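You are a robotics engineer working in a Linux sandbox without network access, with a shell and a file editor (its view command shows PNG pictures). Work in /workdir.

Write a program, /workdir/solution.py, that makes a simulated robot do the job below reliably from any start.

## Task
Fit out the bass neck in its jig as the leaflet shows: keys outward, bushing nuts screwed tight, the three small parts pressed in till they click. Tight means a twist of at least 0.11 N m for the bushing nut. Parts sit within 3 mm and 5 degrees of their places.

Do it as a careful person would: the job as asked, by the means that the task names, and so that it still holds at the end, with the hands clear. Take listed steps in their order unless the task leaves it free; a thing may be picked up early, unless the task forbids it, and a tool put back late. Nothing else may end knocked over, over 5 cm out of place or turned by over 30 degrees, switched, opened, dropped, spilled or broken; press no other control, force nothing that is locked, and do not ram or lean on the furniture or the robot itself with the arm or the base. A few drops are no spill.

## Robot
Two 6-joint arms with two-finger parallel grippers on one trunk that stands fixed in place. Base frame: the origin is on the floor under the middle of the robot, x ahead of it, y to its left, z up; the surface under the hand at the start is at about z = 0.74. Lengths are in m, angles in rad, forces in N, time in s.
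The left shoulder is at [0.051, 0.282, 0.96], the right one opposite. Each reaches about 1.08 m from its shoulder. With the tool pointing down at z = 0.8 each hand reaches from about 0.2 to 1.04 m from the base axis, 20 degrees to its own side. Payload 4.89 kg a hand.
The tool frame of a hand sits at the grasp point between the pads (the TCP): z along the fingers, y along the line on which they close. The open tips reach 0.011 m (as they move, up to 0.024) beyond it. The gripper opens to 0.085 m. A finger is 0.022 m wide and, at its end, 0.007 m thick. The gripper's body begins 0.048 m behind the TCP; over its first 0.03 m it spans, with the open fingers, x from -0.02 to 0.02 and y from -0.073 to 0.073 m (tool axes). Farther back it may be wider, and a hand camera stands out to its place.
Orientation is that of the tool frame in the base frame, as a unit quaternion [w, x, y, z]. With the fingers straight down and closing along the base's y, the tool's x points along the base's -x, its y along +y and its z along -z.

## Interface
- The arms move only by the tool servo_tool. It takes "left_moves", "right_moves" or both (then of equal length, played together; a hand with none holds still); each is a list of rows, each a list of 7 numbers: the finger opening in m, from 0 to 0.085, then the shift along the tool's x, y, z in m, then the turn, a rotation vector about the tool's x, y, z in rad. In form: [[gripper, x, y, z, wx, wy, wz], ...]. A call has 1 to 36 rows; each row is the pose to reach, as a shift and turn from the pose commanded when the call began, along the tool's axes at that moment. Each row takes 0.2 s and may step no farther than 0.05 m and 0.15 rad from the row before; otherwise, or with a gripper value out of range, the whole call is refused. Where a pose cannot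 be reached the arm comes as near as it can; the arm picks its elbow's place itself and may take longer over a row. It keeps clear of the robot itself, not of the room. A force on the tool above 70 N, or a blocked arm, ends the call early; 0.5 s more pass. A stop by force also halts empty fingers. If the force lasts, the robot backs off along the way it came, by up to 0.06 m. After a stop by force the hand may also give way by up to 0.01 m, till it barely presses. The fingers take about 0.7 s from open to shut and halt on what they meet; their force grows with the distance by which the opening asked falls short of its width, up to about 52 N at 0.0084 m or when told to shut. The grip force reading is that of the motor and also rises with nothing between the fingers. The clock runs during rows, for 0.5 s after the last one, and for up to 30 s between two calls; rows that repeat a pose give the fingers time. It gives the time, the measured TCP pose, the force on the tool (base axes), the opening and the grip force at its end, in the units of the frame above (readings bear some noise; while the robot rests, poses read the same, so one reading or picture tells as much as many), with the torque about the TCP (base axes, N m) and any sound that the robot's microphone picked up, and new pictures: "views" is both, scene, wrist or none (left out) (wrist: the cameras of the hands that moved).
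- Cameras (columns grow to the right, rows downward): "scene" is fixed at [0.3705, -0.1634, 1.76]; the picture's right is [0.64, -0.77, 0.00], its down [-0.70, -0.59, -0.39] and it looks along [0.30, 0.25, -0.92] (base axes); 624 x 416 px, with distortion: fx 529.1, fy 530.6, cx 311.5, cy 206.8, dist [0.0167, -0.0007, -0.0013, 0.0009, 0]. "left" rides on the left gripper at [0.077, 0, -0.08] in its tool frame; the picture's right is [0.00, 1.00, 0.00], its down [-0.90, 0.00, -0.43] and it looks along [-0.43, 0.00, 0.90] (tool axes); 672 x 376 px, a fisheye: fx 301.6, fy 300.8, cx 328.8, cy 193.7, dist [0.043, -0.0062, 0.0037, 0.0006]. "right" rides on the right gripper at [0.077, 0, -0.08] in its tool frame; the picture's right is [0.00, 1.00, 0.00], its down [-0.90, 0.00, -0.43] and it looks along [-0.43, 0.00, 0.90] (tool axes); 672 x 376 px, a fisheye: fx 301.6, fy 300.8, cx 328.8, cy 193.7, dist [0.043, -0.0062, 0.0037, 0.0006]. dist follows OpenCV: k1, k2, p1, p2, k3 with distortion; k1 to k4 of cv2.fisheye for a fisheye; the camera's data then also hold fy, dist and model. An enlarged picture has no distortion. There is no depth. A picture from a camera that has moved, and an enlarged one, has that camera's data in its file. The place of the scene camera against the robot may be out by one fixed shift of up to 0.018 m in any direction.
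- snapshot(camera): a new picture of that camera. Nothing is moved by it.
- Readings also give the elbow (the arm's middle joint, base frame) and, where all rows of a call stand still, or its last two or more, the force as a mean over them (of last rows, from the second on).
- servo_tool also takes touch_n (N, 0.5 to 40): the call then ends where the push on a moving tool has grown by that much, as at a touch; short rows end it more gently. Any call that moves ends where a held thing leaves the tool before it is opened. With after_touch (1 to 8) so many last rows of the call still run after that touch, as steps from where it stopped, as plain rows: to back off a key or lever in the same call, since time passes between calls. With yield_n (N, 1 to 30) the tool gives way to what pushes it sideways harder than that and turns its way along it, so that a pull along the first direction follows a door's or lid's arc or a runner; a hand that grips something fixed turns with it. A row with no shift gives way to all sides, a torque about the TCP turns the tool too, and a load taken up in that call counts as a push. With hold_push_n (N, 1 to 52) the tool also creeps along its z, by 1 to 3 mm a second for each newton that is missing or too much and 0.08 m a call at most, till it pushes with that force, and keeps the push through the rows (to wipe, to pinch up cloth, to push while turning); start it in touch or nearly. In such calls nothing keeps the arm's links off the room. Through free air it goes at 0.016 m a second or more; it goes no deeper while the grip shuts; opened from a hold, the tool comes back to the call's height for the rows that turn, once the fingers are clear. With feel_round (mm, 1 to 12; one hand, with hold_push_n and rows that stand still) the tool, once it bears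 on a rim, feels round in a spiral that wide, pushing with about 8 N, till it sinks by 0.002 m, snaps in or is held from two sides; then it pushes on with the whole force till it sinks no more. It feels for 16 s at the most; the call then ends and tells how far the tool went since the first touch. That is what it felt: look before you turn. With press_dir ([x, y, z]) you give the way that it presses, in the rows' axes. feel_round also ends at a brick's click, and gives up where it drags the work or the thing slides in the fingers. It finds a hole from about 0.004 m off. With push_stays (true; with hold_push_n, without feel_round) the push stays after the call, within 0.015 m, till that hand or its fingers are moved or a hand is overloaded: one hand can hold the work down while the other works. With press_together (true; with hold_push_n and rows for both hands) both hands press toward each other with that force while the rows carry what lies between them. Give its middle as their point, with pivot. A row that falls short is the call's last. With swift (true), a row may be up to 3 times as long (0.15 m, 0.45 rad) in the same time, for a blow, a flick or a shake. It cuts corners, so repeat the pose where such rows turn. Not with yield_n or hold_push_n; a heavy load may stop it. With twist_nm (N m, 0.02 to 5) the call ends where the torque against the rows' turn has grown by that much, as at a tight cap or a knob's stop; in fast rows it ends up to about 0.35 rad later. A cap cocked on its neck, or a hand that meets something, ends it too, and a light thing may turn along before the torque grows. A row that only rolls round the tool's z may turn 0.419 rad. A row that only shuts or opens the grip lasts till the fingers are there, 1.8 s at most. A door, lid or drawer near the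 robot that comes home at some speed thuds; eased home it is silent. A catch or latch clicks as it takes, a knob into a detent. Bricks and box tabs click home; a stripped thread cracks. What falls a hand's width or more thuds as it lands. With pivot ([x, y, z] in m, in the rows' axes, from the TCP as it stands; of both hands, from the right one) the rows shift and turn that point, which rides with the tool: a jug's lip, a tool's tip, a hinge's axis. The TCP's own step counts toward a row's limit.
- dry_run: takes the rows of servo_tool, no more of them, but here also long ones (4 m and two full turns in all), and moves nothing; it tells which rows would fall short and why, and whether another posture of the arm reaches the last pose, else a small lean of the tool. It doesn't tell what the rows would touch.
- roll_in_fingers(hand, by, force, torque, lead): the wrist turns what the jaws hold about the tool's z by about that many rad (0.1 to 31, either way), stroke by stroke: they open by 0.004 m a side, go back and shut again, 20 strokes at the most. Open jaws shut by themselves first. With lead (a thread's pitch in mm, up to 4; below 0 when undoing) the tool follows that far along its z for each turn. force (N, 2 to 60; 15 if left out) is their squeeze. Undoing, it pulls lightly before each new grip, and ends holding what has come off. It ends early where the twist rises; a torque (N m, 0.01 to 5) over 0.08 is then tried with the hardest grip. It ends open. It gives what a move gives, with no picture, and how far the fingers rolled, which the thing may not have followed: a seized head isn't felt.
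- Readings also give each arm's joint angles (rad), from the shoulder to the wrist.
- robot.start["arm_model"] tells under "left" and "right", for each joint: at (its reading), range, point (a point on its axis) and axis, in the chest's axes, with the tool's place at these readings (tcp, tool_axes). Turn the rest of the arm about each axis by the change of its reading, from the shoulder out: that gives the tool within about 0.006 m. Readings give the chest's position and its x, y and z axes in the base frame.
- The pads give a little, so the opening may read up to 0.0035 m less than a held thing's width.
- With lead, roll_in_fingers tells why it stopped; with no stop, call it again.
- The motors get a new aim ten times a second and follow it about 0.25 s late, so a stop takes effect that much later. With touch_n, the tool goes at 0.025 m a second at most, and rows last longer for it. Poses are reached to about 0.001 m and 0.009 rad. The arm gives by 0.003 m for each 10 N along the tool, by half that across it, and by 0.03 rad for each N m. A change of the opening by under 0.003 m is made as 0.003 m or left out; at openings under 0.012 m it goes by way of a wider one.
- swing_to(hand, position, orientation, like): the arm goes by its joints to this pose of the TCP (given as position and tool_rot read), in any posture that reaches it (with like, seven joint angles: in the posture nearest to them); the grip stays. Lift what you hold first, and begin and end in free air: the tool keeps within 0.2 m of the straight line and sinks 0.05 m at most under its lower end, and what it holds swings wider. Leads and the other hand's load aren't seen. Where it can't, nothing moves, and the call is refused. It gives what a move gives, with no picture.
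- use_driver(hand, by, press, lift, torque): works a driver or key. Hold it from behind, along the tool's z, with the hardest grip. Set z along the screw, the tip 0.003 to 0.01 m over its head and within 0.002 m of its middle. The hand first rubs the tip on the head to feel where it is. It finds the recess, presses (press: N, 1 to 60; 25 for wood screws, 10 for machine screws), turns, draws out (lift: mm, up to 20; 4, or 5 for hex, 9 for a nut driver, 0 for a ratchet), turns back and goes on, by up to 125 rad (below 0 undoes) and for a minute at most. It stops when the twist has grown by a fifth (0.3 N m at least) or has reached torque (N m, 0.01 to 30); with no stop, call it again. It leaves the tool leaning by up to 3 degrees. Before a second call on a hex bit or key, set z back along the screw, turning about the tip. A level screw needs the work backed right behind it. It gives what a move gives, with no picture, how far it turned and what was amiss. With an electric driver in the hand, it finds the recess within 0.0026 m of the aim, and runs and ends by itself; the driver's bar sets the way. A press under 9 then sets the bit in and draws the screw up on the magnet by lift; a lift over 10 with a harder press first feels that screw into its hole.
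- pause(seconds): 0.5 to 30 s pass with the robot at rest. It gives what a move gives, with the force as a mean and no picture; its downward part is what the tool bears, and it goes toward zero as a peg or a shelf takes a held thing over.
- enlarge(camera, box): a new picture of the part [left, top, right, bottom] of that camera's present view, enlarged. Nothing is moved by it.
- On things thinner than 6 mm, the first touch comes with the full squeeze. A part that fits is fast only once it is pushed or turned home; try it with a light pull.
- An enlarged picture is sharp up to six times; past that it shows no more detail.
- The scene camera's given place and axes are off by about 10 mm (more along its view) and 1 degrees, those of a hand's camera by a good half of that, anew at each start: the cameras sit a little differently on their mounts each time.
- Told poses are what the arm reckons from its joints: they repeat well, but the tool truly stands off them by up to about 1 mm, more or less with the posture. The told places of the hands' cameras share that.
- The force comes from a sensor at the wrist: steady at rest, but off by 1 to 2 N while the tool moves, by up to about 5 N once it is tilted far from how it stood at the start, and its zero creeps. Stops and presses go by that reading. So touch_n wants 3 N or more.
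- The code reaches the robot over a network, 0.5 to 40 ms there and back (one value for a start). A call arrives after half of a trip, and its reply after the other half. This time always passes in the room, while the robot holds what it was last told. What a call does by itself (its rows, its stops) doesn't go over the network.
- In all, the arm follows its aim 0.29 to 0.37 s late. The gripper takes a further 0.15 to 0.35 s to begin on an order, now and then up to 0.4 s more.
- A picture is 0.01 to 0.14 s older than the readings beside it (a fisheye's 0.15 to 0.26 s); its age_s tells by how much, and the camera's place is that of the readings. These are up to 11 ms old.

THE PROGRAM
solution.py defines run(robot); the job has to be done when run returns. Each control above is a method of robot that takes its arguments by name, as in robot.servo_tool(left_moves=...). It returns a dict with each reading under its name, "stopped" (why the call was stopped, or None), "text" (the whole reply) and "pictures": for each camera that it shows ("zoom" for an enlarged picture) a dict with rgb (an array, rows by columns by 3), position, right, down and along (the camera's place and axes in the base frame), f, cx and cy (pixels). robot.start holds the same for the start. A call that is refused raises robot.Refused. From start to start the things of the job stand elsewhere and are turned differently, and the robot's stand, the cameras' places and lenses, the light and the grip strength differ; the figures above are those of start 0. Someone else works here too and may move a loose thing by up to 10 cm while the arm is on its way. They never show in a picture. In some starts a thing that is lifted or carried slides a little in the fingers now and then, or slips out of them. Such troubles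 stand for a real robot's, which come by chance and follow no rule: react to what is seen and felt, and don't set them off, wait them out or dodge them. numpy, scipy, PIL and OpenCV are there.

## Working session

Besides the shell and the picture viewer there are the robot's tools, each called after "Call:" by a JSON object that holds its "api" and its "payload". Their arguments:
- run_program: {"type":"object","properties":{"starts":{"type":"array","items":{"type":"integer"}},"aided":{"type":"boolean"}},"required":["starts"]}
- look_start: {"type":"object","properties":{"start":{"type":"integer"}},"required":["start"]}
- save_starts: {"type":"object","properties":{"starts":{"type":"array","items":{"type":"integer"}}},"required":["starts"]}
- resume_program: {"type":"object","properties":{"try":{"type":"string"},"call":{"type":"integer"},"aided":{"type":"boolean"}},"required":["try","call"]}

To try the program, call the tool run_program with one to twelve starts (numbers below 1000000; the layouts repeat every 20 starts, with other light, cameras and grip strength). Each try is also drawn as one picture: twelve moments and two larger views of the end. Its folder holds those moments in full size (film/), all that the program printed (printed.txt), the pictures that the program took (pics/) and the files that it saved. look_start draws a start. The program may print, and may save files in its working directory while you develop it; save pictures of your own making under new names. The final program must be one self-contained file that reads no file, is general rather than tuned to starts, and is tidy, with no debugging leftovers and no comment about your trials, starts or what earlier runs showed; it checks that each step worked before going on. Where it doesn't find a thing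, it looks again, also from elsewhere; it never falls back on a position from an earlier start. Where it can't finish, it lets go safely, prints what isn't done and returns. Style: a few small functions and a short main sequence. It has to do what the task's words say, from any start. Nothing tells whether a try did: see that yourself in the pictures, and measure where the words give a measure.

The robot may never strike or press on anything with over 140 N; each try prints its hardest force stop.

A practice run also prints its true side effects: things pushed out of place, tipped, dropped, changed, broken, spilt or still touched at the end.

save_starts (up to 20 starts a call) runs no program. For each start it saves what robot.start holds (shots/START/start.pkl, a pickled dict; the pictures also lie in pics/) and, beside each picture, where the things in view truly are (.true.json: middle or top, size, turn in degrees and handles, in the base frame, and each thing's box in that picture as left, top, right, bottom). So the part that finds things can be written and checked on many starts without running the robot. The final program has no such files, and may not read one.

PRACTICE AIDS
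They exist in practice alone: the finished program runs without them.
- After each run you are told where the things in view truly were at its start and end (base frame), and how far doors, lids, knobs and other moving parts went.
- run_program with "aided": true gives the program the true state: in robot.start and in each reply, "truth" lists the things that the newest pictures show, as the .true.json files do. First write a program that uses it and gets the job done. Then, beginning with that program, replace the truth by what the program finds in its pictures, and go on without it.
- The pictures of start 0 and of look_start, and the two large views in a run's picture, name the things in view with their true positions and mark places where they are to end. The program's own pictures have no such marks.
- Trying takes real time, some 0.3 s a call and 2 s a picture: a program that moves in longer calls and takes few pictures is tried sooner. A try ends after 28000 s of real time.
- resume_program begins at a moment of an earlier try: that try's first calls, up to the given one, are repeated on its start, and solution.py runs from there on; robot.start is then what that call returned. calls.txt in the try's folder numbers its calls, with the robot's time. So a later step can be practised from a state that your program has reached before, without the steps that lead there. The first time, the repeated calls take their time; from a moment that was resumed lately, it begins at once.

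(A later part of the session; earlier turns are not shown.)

View /workdir/tmp/m.png

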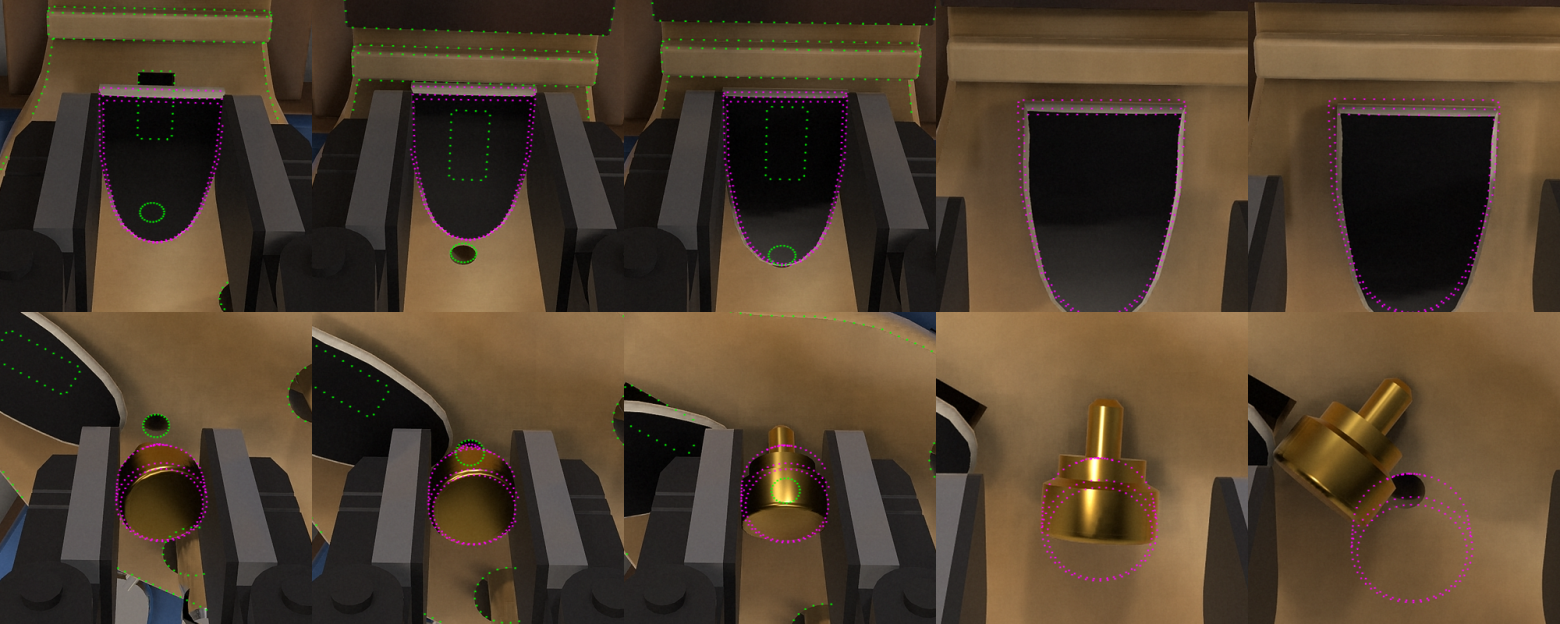

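```bash
cd /workdir && ls && ls src runs tmp && wc -l src/*.py dev*.py dv.py && cat build.py && cat src/a_geometry.py src/b_shapes.py
```

```text
__pycache__
build.py
dev_a.py
dev_b.py
dev_c.py
dev_collect.py
dev_common.py
dev_d.py
dev_e.py
dev_f.py
dev_g.py
dev_h.py
devlib.py
devrun.py
dv.py
eng.py
ld0.py
montage.py
mot.py
pics
prog.py
runs
shots
solution.py
src
start0
t1.py
t2.py
t3.py
t4.py
t5.py
t5b.py
t6.py
t7.py
t8.py
t9.py
tmp
runs:
002_start0
003_start0
004_start0
005_start0
006_start14
006_start19
006_start5
007_start0
008_start0
009_start0
010_start0
011_start0
012_start0
013_start0
014_start0
015_start0
016_start0

src:
a_geometry.py
b_shapes.py
c_vision.py
d_hand.py
e_jig.py
f_bench.py

tmp:
__pycache__
cal0.pkl
cal0r.pkl
m.png
m2.png
neck0.pkl
o.py
s0_cal.pkl
s0_heads.pkl
s0_neck.pkl
s0_neck0.pkl
s0_nut0.pkl
s0_nut1.pkl
s0_nuts2.pkl
s0_small.pkl
start_s0.pkl
   79 src/a_geometry.py
  182 src/b_shapes.py
  170 src/c_vision.py
  156 src/d_hand.py
   56 src/e_jig.py
   80 src/f_bench.py
   24 dev_a.py
   55 dev_b.py
   10 dev_c.py
   28 dev_collect.py
   39 dev_common.py
   50 dev_d.py
   23 dev_e.py
   25 dev_f.py
   27 dev_g.py
   34 dev_h.py
   46 devlib.py
    9 devrun.py
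   37 dv.py
 1130 total
import glob,sys
src=''.join(open(f).read() for f in sorted(glob.glob('/workdir/src/[a-y]_*.py'))).rstrip()+'\n'
open('/workdir/prog.py','w').write(src)
if len(sys.argv)>1: open('/workdir/solution.py','w').write(src+('\n\n'+open(sys.argv[1]).read() if sys.argv[1]!='final' else ''))
"""Fit out a bass neck in its jig, in the order of the leaflet.

Things are found by fitting the edges of their solid models to pictures from the hand cameras.
A pose is a 4 x 4 matrix in metres; the models are drawn in millimetres.
"""
from dataclasses import dataclass
from functools import lru_cache
from itertools import product

import cv2
import numpy as np
from numpy.lib.stride_tricks import sliding_window_view
from numpy.linalg import inv, norm
from scipy.optimize import least_squares
from scipy.spatial import ConvexHull
from scipy.spatial.transform import Rotation

MM = 1e-3
TABLE = 0.74
X, Y, Z = np.eye(3)
DOWN = np.diag([-1.0, 1.0, -1.0])


class Trouble(Exception):
    """A step cannot be done."""


# ---------------------------------------------------------------- poses

def rot(vector):
    return Rotation.from_rotvec(vector).as_matrix()


def rotvec(R):
    return Rotation.from_matrix(R[:3, :3]).as_rotvec()


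def pose(p=(0, 0, 0), R=np.eye(3)):
    T = np.eye(4)
    T[:3, :3], T[:3, 3] = R, p
    return T


def apply(T, points):
    return np.asarray(points) @ T[:3, :3].T + T[:3, 3]


def raised(T, height):
    return pose(height * Z) @ T


def wrap(angle):
    return (angle + np.pi) % (2 * np.pi) - np.pi


def yaw_of(T):
    return np.arctan2(T[1, 0] - T[0, 1], T[0, 0] + T[1, 1])


def swing(a, b):
    """The shortest rotation vector that takes the unit vector a to b."""
    axis = np.cross(a, b)
    return np.arctan2(norm(axis), a @ b) * (axis / norm(axis) if norm(axis) > 1e-9 else X)


def tilt_of(T):
    return np.arccos(np.clip(T[2, 2], -1, 1))


def gap(A, B):
    """The distance and the angle between two poses."""
    return norm(A[:3, 3] - B[:3, 3]), norm(rotvec(inv(A) @ B))


def tool_pose(p, yaw=0.0, pitch=0.0):
    """Fingers down and the camera behind them as seen along yaw; pitch swings the fingers ahead."""
    return pose(p, rot(yaw * Z) @ rot(-pitch * Y) @ DOWN)


# ---------------------------------------------------------------- models

def ring(radius, at=(0, 0), corners=24, phase=0.0):
    a = (np.arange(corners) + phase) * 2 * np.pi / corners
    return radius * np.c_[np.cos(a), np.sin(a)] + at


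def rect(x0, x1, y0, y1):
    return np.array([[x0, y0], [x1, y0], [x1, y1], [x0, y1]], float)


def mirrored(half):
    return np.r_[half, np.array(half)[::-1] * [1, -1]]


def level(outline, z):
    return np.c_[outline, np.full(len(outline), z)]


def prism(outline, z0, z1):
    return np.r_[level(outline, z0), level(outline, z1)]


def box(x0, x1, y0, y1, z0, z1):
    return prism(rect(x0, x1, y0, y1), z0, z1)


def lathe(*profile):
    return np.concatenate([level(ring(radius), z) for radius, z in profile])


def rounded_box(a, b, height, radius):
    steps = np.linspace(0, np.pi / 2, 4)
    ball = [[np.cos(u) * np.cos(w), np.cos(u) * np.sin(w), np.sin(u)] for u in steps for w in steps]
    corner = radius * (np.array(ball) - 1) + [a, b, height / 2]
    return np.concatenate([corner * signs for signs in product((1, -1), repeat=3)]) + height / 2 * Z


def hull_edges(points):
    """Ends, the two face normals and the sharpness of every edge of a convex solid."""
    hull = ConvexHull(points)
    for i, (corners, neighbours) in enumerate(zip(hull.simplices, hull.neighbors)):
        for k, j in enumerate(neighbours):
            m, n = hull.equations[i, :3], hull.equations[j, :3]
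            if j > i and m @ n < 0.9999:
                yield points[corners[k - 1]], points[corners[k - 2]], m, n, m @ n < 0.8


class Shape:
    """Convex solids, marks (outline, face normal) on them, and blocks that only hide and collide."""

    def __init__(self, solids=(), marks=(), blocks=(), pitch=1.3):
        self.points = np.concatenate([*solids, *blocks]) * MM
        self.middle = (self.points.min(0) + self.points.max(0)) / 2
        self.radius = norm(self.points - self.middle, axis=1).max()
        self.planes = [np.unique(ConvexHull(p).equations.round(5), axis=0) * [1, 1, 1, MM]
                       for p in [*solids, *blocks]]
        lines = [edge for solid in solids for edge in hull_edges(solid)]
        lines += [(a, b, n, n, True) for loop, n in marks for a, b in zip(loop, np.roll(loop, -1, 0))]
        samples = []
        for a, b, m, n, sharp in lines:
            count = int(np.ceil(norm(b - a) / pitch))
            samples += [[*(a + (b - a) * (i + 0.5) / count) * MM, *(b - a) / count * MM, *m, *n, sharp]
                        for i in range(count)]
        self.samples = np.reshape(samples, (-1, 13))

    def hides(self, points, eye):
        """Which points the shape hides from the eye, all in its own frame."""
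        rays = (eye - points) / norm(eye - points, axis=1)[:, None]
        hidden = np.zeros(len(points), bool)
        for planes in self.planes:
            rate = rays @ planes[:, :3].T + 1e-12
            cross = -(points @ planes[:, :3].T + planes[:, 3] + 0.1 * MM) / rate
            hidden |= np.where(rate < 0, cross, 0).max(1).clip(0) < np.where(rate > 0, cross, 9).min(1)
        return hidden

    def edges(self, eye):
        """Middles and spans of the pieces of edge that the eye sees."""
        s = self.samples
        first, second = (np.sum((eye - s[:, :3]) * s[:, k:k + 3], 1) > 0 for k in (6, 9))
        s = s[np.where(s[:, 12] > 0, first | second, first ^ second)]
        s = s[~self.hides(s[:, :3], eye)]
        return s[:, :3], s[:, 3:6]

    def distance(self, points, lift=1.0):
        """About how far each point lies outside; with lift, height over a top face counts more."""
        return np.min([((points @ p[:, :3].T + p[:, 3]) * np.where(p[:, 2] > 0.95, lift, 1)).max(1)
                       for p in self.planes], axis=0)


POSTS = [(-26, 25), (-26, -25), (26, 25), (26, -25)]


def jig_shape():
    pockets = [rect(x - 13.55, x + 13.55, y - 13.55, y + 13.55) for x, y in POSTS]
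    plate = rect(-62.7, 62.1, -92, 92)
    marks = [(level(o, z), Z) for o in [*pockets, plate] for z in (18, 24)]
    marks += [(level(rect(62.1, 440, -40, 40), 12), Z)]
    blocks = [prism(plate, 0, 18), box(62, 440, -40, 40, 0, 12), box(390, 430, -38, 38, 12, 32),
              box(390, 430, -38, -29.5, 32, 44), box(390, 430, 29.5, 38, 32, 44)]
    blocks += [box(a, b, -92, 92, 18, 24) for a, b in ((-62.7, -39.55), (-12.45, 12.45), (39.55, 62.1))]
    blocks += [box(-62.7, 62.1, a, b, 18, 24) for a, b in ((-92, -38.55), (-11.45, 11.45), (38.55, 92))]
    return Shape([], marks, blocks, pitch=3)


def neck_shape():
    paddle = np.array([(66, 33.5), (56, 37.3), (46, 38.8), (16, 38.8), (-19, 40.5), (-34, 39.5), (-46, 36.5),
                       (-56, 31), (-60.3, 23.5), (-60.6, 15), (-51, -23), (-46, -32), (-39, -36.8), (-24, -39),
                       (46, -38.8), (56, -37.3), (66, -33.5)])
    throat = mirrored([(66, 33.5), (76, 27.5), (86, 23.3), (99.3, 21)])
    frets = 112 + 508 * (1 - 2 ** (-np.arange(18) / 12))
    dots = [((frets[n - 1] + frets[n]) / 2, y) for n, y in ((3, 0), (5, 0), (7, 0), (9, 0), (12, 11), (12, -11), (15, 0))]
    face = [np.r_[throat[3::-1], paddle[1:-1], throat[:3:-1]], ring(2.85, (52, 0)), rect(72.5, 89.5, -3.75, 3.75)]
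    marks = [(level(o, 14.3), Z) for o in face + [ring(7.45, at) for at in POSTS]]
    inlays = [ring(3, at, 12) for at in dots] + [rect(x - 0.8, x + 0.8, -21, 21) for x in frets[1:]]
    marks += [(level(o, 24.7), Z) for o in inlays]
    solids = [prism(mirrored([(112, 21.5), (442, 28)]), 20.5, 24.4), box(99.5, 105, -21.4, 21.4, 17.5, 20.4)]
    blocks = [prism(paddle, 0, 14.2), prism(throat * [1, 0.9], 0, 14.2), box(99.3, 112, -21.4, 21.4, 0, 17.4),
              prism(mirrored([(112, 21.5), (442, 28)]), 0, 20.5)]
    return Shape(solids, marks, blocks, pitch=2)


def head_shape():
    key = mirrored([(30.3, 3), (33, 7.6), (38, 11.1), (44, 13.4), (50, 14.2), (54.5, 13), (57.5, 8.6), (58.8, 3)])
    shaft, boss = (lathe((r, a), (r, b))[:, [0, 2, 1]] + 7 * Z for r, a, b in ((2.3, 18.3, 30.3), (3.2, 13, 18.3)))
    return Shape([rounded_box(13, 13, 14, 1.5), lathe((6.85, 14), (6.85, 17.6), (4.75, 20.2)),
                  lathe((4.75, 20.2), (4.75, 51), (3.5, 53)), prism(key[:, ::-1], 6.8, 8.7), shaft, boss],
                 [(level(rect(-12.3, 12.3, -12.3, 12.3), 13.9), Z)])


def nut_shape():
    solids = [lathe((6.85, 0), (6.85, 4.6)), lathe((10.95, 4.6), (10.95, 5.5)),
              prism(ring(9.25, corners=6, phase=0.5), 5.5, 15.4)]
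    return Shape(solids, [(level(ring(5.2), 15.4), Z), (level(ring(5.2), 0), -Z)])


def string_nut_shape():
    notches = [(y - 1.2, y + 1.2) for y in (-16.5, -5.5, 5.5, 16.5)]
    marks = [(level(rect(-3, 3, a, b), 11), Z) for a, b in notches]
    marks += [(level(rect(a, b, 9.3, 11), 3 * s)[:, [2, 0, 1]], s * X) for a, b in notches for s in (1, -1)]
    return Shape([rounded_box(3, 21.4, 11, 0.5)], marks)


def cover_shape():
    outline = mirrored([(17.1, 11), (4.5, 10.9), (-2, 9.8), (-8.5, 8.5), (-13, 6.6), (-16, 3.7), (-17.1, 0.8)])
    return Shape([prism(outline, 5, 7.6), box(-8, 8, -3.3, 3.3, 0, 5)], [(level(outline * [0.96, 0.935], 8), Z)])


def retainer_shape():
    return Shape([lathe((2.35, 0), (2.35, 7.3)), lathe((5.95, 7.3), (5.95, 11.5)),
                  lathe((7.95, 11.5), (7.95, 18.2), (7.2, 18.9))])


def board_shape():
    pegs = [lathe((3.9, 12), (3.9, 19)) + [x, y, 0] for x, y in product((-26, 26), (-68, -20))]
    return Shape([box(-52, 52, -92, 92, 0, 12), *pegs], pitch=2.5)


def leaflet_shape():
    face = np.array([[0, -210, 0], [0, 210, 0], [108, 210, 277], [108, -210, 277]], float)
    return Shape([], [(face, np.array([-0.93, 0, 0.36]))], [np.r_[face, face[:2] + 170 * X]], pitch=5)


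def tip_reach(opening):
    """How far the fingertips stand out beyond the TCP."""
    return np.interp(opening, [0, 0.02, 0.04, 0.06, 0.075, 0.085], [24.0, 24.2, 22.3, 18.9, 14.6, 10.9]) * MM


@lru_cache
def hand_shape(opening_mm, whole=False):
    """The fingers, which the hand's camera sees, or the whole hand."""
    g, e = opening_mm / 2, tip_reach(opening_mm * MM) / MM
    finger = [box(-11, 11, g, g + 7, e - 39, e), box(-8, 8, g + 7, g + 13.5, e - 39, e - 6),
              np.r_[level(rect(-14, 14, g, g + 31), e - 39), prism(rect(-19, 19, 6, 63 + g / 4), -92, -68)]]
    palm = np.r_[level(rect(-20, 20, -25, 25), -47), level(rect(-24, 24, -42, 42), -80)]
    body = [lathe((30, -80), (38, -95), (44, -260)), box(-54, -28, -18, 18, -135, -83), box(38, 101, -24, 24, -122, -77)]
    return Shape([palm, *finger] + [p * [1, -1, 1] for p in finger] + body * whole, pitch=6)


JIG, NECK, BOARD, LEAFLET = jig_shape(), neck_shape(), board_shape(), leaflet_shape()
```

```bash
cd /workdir && cat src/c_vision.py src/d_hand.py
```

```text
# ---------------------------------------------------------------- pictures

BINS = 8
CAMERA = pose([0.077, 0, -0.08], np.array([[0, -0.9026, -0.4305], [1, 0, 0], [0, -0.4305, 0.9026]]))


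class View:
    """An enlarged picture with its camera, and what stands in the way in it."""

    def __init__(self, picture, told_axes, hand):
        self.rgb, self.f, self.centre = picture["rgb"], picture["f"], np.array([picture["cx"], picture["cy"]])
        axes = rot(rotvec(np.array([picture["right"], picture["down"], picture["along"]]).T))
        self.told_tool = pose(picture["position"] - told_axes @ CAMERA[:3, 3], told_axes)
        self.on_tool = pose(CAMERA[:3, 3], told_axes.T @ axes)
        self.image = cv2.GaussianBlur(np.sqrt(self.rgb.astype(np.float32) + 10), (0, 0), 0.8)
        self.fingers, self.white = hand_shape(round(hand.width / MM)), hand.white
        self.fields = {}
        self.place(hand.world, hand.mount)

    def place(self, world, mount):
        """Puts the camera where the corrections for its arm and for its mount say."""
        self.tool = world @ self.told_tool
        self.T = self.tool @ pose(self.on_tool[:3, 3] + mount[:3], rot(mount[3:]) @ self.on_tool[:3, :3])

    @property
    def eye(self):
        return self.T[:3, 3]

    def project(self, points):
        local = (np.asarray(points) - self.eye) @ self.T[:3, :3]
        return self.centre + self.f * local[..., :2] / np.maximum(local[..., 2:], 1e-3)

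    def shows(self, points, margin=4):
        pixels = self.project(points)
        return np.all((pixels > margin) & (pixels < np.array(self.rgb.shape[1::-1]) - margin), axis=-1)

    def sample(self, image, points):
        pixels = self.project(points).astype(np.float32)
        return cv2.remap(image, pixels[..., 0], pixels[..., 1], cv2.INTER_LINEAR)

    def free(self, points, others=()):
        """Which points are in the picture and hidden neither by the hand nor by the others."""
        free = self.shows(points)
        for shape, T in [(self.fingers, self.tool), *others]:
            free &= ~shape.hides(apply(inv(T), points), apply(inv(T), self.eye))
        return free

    def outline(self, shape, T, others=()):
        """The visible edge points of a shape at T, with their pixels, normals and lengths in pixels."""
        points, spans = shape.edges(apply(inv(T), self.eye))
        free = self.free(apply(T, points), others)
        points, spans = points[free], spans[free]
        pixels = self.project(apply(T, points))
        along = self.project(apply(T, points + spans)) - pixels
        length = norm(along, axis=1) + 1e-9
        return points, pixels, along[:, ::-1] * [1, -1] / length[:, None], length

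    def nearest_edges(self, pixels, normals, reach):
        """The offset along each normal to the likeliest edge within reach, and its contrast."""
        if not len(pixels):
            return np.zeros(0), np.zeros(0)
        steps = np.arange(-reach - 1.5, reach + 1.6, 0.5)
        profile = 0
        for side in (-1, 0, 1):
            grid = (pixels + side * normals[:, ::-1] * [1, -1])[:, None] + normals[:, None] * steps[:, None]
            profile += cv2.remap(self.image, grid.astype(np.float32), None, cv2.INTER_LINEAR,
                                 borderMode=cv2.BORDER_REPLICATE) / 3
        slope = norm(profile[:, 4:] - profile[:, :-4], axis=2)
        before, here, after, steps = slope[:, :-2], slope[:, 1:-1], slope[:, 2:], steps[3:-3]
        merit = ((here > before) & (here >= after)) * np.sqrt(here.clip(0, 1.5)) * np.exp(-0.85 * (steps / reach) ** 2)
        best = np.arange(len(pixels)), merit.argmax(1)
        bend = np.minimum(before[best] - 2 * here[best] + after[best], -1e-6)
        found = merit[best] > 0
        return (steps[best[1]] + 0.25 * (before[best] - after[best]) / bend) * found, here[best] * found

    def matches(self, shape, T, reach, others=()):
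        """Model points, the pixels where their edges were found, their normals and weights."""
        points, pixels, normals, length = self.outline(shape, T, others)
        offset, contrast = self.nearest_edges(pixels, normals, reach)
        weight = np.sqrt((contrast / 0.6).clip(0, 1) * (length / 3).clip(0, 1))
        return points, pixels + normals * offset[:, None], normals, weight

    def misfit(self, T, points, pixels, normals):
        return np.sum((self.project(apply(T, points)) - pixels) * normals, 1)

    def slopes(self, points, normals):
        """How the offset along each normal grows with a shift of its point."""
        local = (points - self.eye) @ self.T[:3, :3]
        inward = -np.sum(normals * local[:, :2], 1) / local[:, 2]
        return self.f / local[:, 2:] * np.c_[normals, inward] @ self.T[:3, :3].T

    def pixels_per_mm(self, point):
        return self.f * MM / norm(point - self.eye)

    def field(self, shrink):
        """For each direction, how much more of an edge there is at each pixel than round about it."""
        if shrink not in self.fields:
            image = cv2.resize(self.image, None, fx=1 / shrink, fy=1 / shrink, interpolation=cv2.INTER_AREA)
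            du, dv = (cv2.Sobel(image, -1, k, 1 - k, scale=0.25) for k in (1, 0))
            uu, uv, vv = (np.sum(a * b, 2) for a, b in ((du, du), (du, dv), (dv, dv)))
            angle, strength = np.arctan2(2 * uv, uu - vv), np.sqrt(uu + vv)
            strength = strength ** 2 / (strength ** 2 + 0.5 ** 2)
            maps = []
            for k in range(BINS):
                edge = strength * np.exp(5 * (np.cos(angle - 2 * np.pi * k / BINS) - 1)).astype(np.float32)
                edge = cv2.GaussianBlur(cv2.dilate(edge, np.ones((3, 3))), (0, 0), 0.8)
                maps.append(edge - 0.7 * cv2.blur(edge, (21, 21)))
            self.fields[shrink] = np.array(maps)
        return self.fields[shrink]

    def scores(self, shape, T, shifts, others=()):
        """The length of the shape's edges, in millimetres, that the view bears out at each shift, and their whole length."""
        points, pixels, normals, length = self.outline(shape, T, others)
        scale = self.pixels_per_mm(apply(T, shape.middle))
        shrink = max(1, round(scale / 2))
        field = self.field(shrink)
        u, v = (((pixels[:, [k]] + self.slopes(apply(T, points), np.eye(2)[[k] * len(points)]) @ shifts.T + 0.5) / shrink)
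                .astype(int).clip(0, field.shape[2 - k] - 1) for k in (0, 1))
        bins = np.round(np.arctan2(normals[:, 1], normals[:, 0]) / np.pi * BINS).astype(int) % BINS
        return length / scale @ field[bins[:, None], v, u], length.sum() / scale


def scan(views, shape, poses, shifts, others=()):
    """Each pose at the best of the shifts, with its score; the best first."""
    found = []
    for T in poses:
        seen, whole = (sum(terms) for terms in zip(*(view.scores(shape, T, shifts, others) for view in views)))
        found.append((seen.max() / (whole + 10), pose(shifts[seen.argmax()]) @ T))
    return sorted(found, key=lambda entry: -entry[0])


LYING = np.array([20 * MM, 20 * MM, 0.01 * MM, 1e-4, 1e-4, 1])
LOOSE = np.array([20 * MM, 20 * MM, 5 * MM, 0.3, 0.3, 1])


def refine(views, shape, T, slack=LYING, reaches=(3, 2, 1.2, 0.7, 0.4), others=(), frame=None):
    """The pose near T that fits the views best. Slack is how far it may shift and turn along
    the axes of frame; reaches, in millimetres, how far off an edge may lie in each round."""
    frame = pose(apply(T, shape.middle)) if frame is None else frame
    local, change = inv(frame) @ T, np.zeros(6)
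    for reach in reaches:
        pixels = [max(2, reach * view.pixels_per_mm(apply(T, shape.middle))) for view in views]
        found = [view.matches(shape, T, wide, others) for view, wide in zip(views, pixels)]
        for _ in range(3):
            rows, errors = [np.diag(1 / slack)], [change / slack]
            for view, wide, (points, targets, normals, weight) in zip(views, pixels, found):
                error = view.misfit(T, points, targets, normals)
                weight = weight / np.hypot(1, 3 * error / wide) * 2 / wide
                slope = view.slopes(apply(T, points), normals) @ frame[:3, :3]
                lever = apply(inv(frame) @ T, points) - change[:3]
                rows.append(np.c_[slope, np.cross(lever, slope)] * weight[:, None])
                errors.append(error * weight)
            change -= np.linalg.lstsq(np.concatenate(rows), np.concatenate(errors), rcond=None)[0]
            T = frame @ pose(change[:3], rot(change[3:])) @ local
    return T


def evidence(views, shape, T, others=(), reach=0.5):
    """The share of the shape's visible edges that the views bear out, from 0 to 1."""
    seen = total = 0
    for view in views:
        _, pixels, normals, length = view.outline(shape, T, others)
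        scale = view.pixels_per_mm(apply(T, shape.middle))
        wide = max(1.5, reach * scale)
        offset, contrast = view.nearest_edges(pixels, normals, wide)
        seen += length @ ((contrast / 0.6).clip(0, 1) * np.exp(-(offset / wide) ** 2)) / scale
        total += length.sum() / scale
    return seen / (total + 10)


# ---------------------------------------------------------------- hands

OPEN = 0.085
CRUISE = TABLE + 0.17


def aim(target, distance, yaw, lean):
    """The tool pose whose camera sees the target clear of the fingers, along yaw, leaning from the vertical."""
    sight = rot(yaw * Z) @ rot(-lean * Y) @ -Z
    R = tool_pose((0, 0, 0), yaw, lean - 0.22)[:3, :3]
    return pose(target - distance * sight - R @ CAMERA[:3, 3], R)


class Hand:
    """One arm with its gripper and camera. Its poses are in the frame that both hands share."""

    def __init__(self, robot, side):
        self.robot, self.side, self.reply = robot, side, robot.start
        model, turning = robot.start["arm_model"][side], [0, 1, 3, 4, 5, 6]
        chest = pose(robot.start["chest position"], np.array(robot.start["chest axes"]).T)
        self.joints = apply(chest, np.array(model["point"])[turning])
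        self.axes = np.array(model["axis"])[turning] @ chest[:3, :3].T
        self.rest_angles = np.array(model["at"])[turning]
        self.rest = chest @ pose(model["tcp"], np.array(model["tool_axes"]).T)
        self.sign = np.sign(self.joints[0, 1])
        self.world, self.mount, self.white = np.eye(4), np.zeros(6), np.ones(3)
        self.offsets = [robot.start["pictures"][side]["position"] - apply(self.reading, CAMERA[:3, 3])]
        self.opening, self.commanded = OPEN, self.told

    def read(self, name):
        return np.array(self.reply[f"{self.side}_{name}"])

    @property
    def reading(self):
        return pose(self.read("position"), Rotation.from_quat(self.read("tool_rot")[[1, 2, 3, 0]]).as_matrix())

    @property
    def told(self):
        """The reading, less the offset by which it stands off the camera's told place."""
        return pose(np.mean(self.offsets, 0)) @ self.reading

    @property
    def T(self):
        return self.world @ self.told

    @property
    def width(self):
        return float(self.read("grip_width"))

    def heading(self, T):
        """The direction in which the arm stands out to reach T."""
        out = (T[:3, 3] - 0.26 * T[:3, 2] - self.joints[0])[:2]
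        return np.arctan2(out[1], out[0]) + self.sign * np.arcsin(min(1, 0.133 / norm(out)))

    def coordinates(self, T):
        """Position, lean and yaw of T, the yaw counted as the last joint would turn."""
        lean = swing(-Z, T[:3, 2])
        yaw, heading = yaw_of(rot(-lean) @ T[:3, :3] @ DOWN), self.heading(T)
        return np.r_[T[:3, 3], lean, heading + wrap(yaw - heading)]

    def chain(self, angles):
        T, points, axes = np.eye(4), [], []
        for point, axis, R in zip(self.joints, self.axes, rot(self.axes * (angles - self.rest_angles)[:, None])):
            points.append(apply(T, point))
            axes.append(T[:3, :3] @ axis)
            T = T @ pose(point - R @ point, R)
        return T @ self.rest, np.array(points), np.array(axes)

    def wrist_at(self, T):
        """The places of the wrist's joints at T, or None where the arm is not at ease there."""
        heading = self.heading(T)
        q = np.array([-self.sign * heading, 0.4, 1.6, 2.0, 1.57, self.sign * (self.coordinates(T)[6] - heading)])
        for _ in range(20):
            F, points, axes = self.chain(q)
            error = np.r_[T[:3, 3] - F[:3, 3], rotvec(T @ inv(F))]
            if abs(error).max() < 1e-3:
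                return points[3:] if 0.35 < q[2] < 2.6 and 0.4 < q[4] < 2.74 and abs(q[5]) < 2.85 else None
            J = np.c_[np.cross(axes, F[:3, 3] - points), axes].T
            step = J.T @ np.linalg.solve(J @ J.T + 1e-4 * np.eye(6), error)
            q += step / max(1, 2 * abs(step).max())
        return None

    def reaches(self, *poses):
        return all(self.wrist_at(T) is not None for T in poses)

    def play(self, path, **options):
        """Runs through the told poses of path; tells whether nothing stopped the hand."""
        for k in range(0, len(path), 20):
            steps = [inv(self.commanded) @ T for T in path[k:k + 20]]
            rows = [[float(v) for v in (self.opening, *T[:3, 3], *rotvec(T))] for T in steps]
            self.reply = self.robot.servo_tool(**{f"{self.side}_moves": rows}, views="none", **options)
            self.commanded = self.commanded @ steps[-1]
            distance, angle = gap(self.commanded, self.told)
            if self.reply["stopped"] or distance > 3 * MM or angle > 0.03:
                self.commanded = self.told
            if self.reply["stopped"]:
                return False
        return True

    def path(self, *goals, step=0.035):
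        """Told poses that ease from one goal to the next."""
        poses, a = [], self.coordinates(self.commanded)
        for goal in goals:
            b = self.coordinates(inv(self.world) @ goal)
            count = int(np.ceil(1.5 * max(norm((b - a)[:3]) / step, (norm((b - a)[3:6]) + abs(b - a)[6]) / 0.14, 0.1)))
            t = np.arange(1, count + 1)[:, None] / count
            poses += [pose(c[:3], rot(c[3:6]) @ rot(c[6] * Z) @ DOWN) for c in a + (b - a) * t * t * (3 - 2 * t)]
            a = b
        return poses

    def move(self, *goals, step=0.035, rest=0, **options):
        path = self.path(*goals, step=step)
        return self.play(path + path[-1:] * rest, **options)

    def travel(self, goal, rest=2):
        """Goes to the goal above everything that lies on the bench."""
        here = self.world @ self.commanded
        if gap(here, goal)[0] < 0.03 and gap(here, goal)[1] < 0.2:
            return self.move(goal, rest=rest)
        way = [raised(T, max(0, CRUISE - T[2, 3])) for T in (here, goal)]
        return self.move(*way, goal, rest=rest)

    def settle(self, goal, within=0.3 * MM):
        """Goes to the goal; the joints stick and slip, so it takes a few nudges to stand right over it."""
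        self.move(goal, step=0.01, rest=2)
        for _ in range(8):
            miss = (goal[:3, 3] - self.T[:3, 3]) * [1, 1, 0]
            if norm(miss) < within:
                break
            self.play([pose(0.6 * miss) @ self.commanded] * 2)

    def shift(self, by, step=0.01, **options):
        """Moves in a straight line from where the hand is aimed; tells whether nothing stopped it."""
        count = int(np.ceil(norm(by) / step + 1e-9))
        return self.play([pose(by * (k + 1) / count) @ self.commanded for k in range(count)], **options)

    def grip(self, opening):
        self.opening = float(np.clip(opening, 0, OPEN))
        self.play([self.commanded] * 4)

    def look(self, target, span):
        """An enlarged picture that takes in about span metres round the target."""
        lens = self.robot.start["pictures"][self.side]
        sight = apply(inv(self.T @ pose(self.mount[:3]) @ CAMERA), target)
        off = np.arctan2(norm(sight[:2]), sight[2])
        bent = off * (1 + lens["dist"] @ off ** np.array([2, 4, 6, 8]))
        middle = [lens["cx"], lens["cy"]] + lens["f"] * bent * sight[:2] / (norm(sight[:2]) + 1e-9)
        size = np.array(lens["rgb"].shape[1::-1])
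        half = np.clip(lens["f"] * np.arctan(span / 2 / norm(sight)), size[0] / 12, size[0] / 3) * np.array([1, 0.5])
        middle = np.clip(middle, half, size - half)
        box = [int(v) for v in (*(middle - half), *(middle + half))]
        picture = self.robot.enlarge(camera=self.side, box=box)["pictures"]["zoom"]
        self.offsets.append(picture["position"] - apply(self.reading, CAMERA[:3, 3]))
        return View(picture, self.told[:3, :3], self)
```

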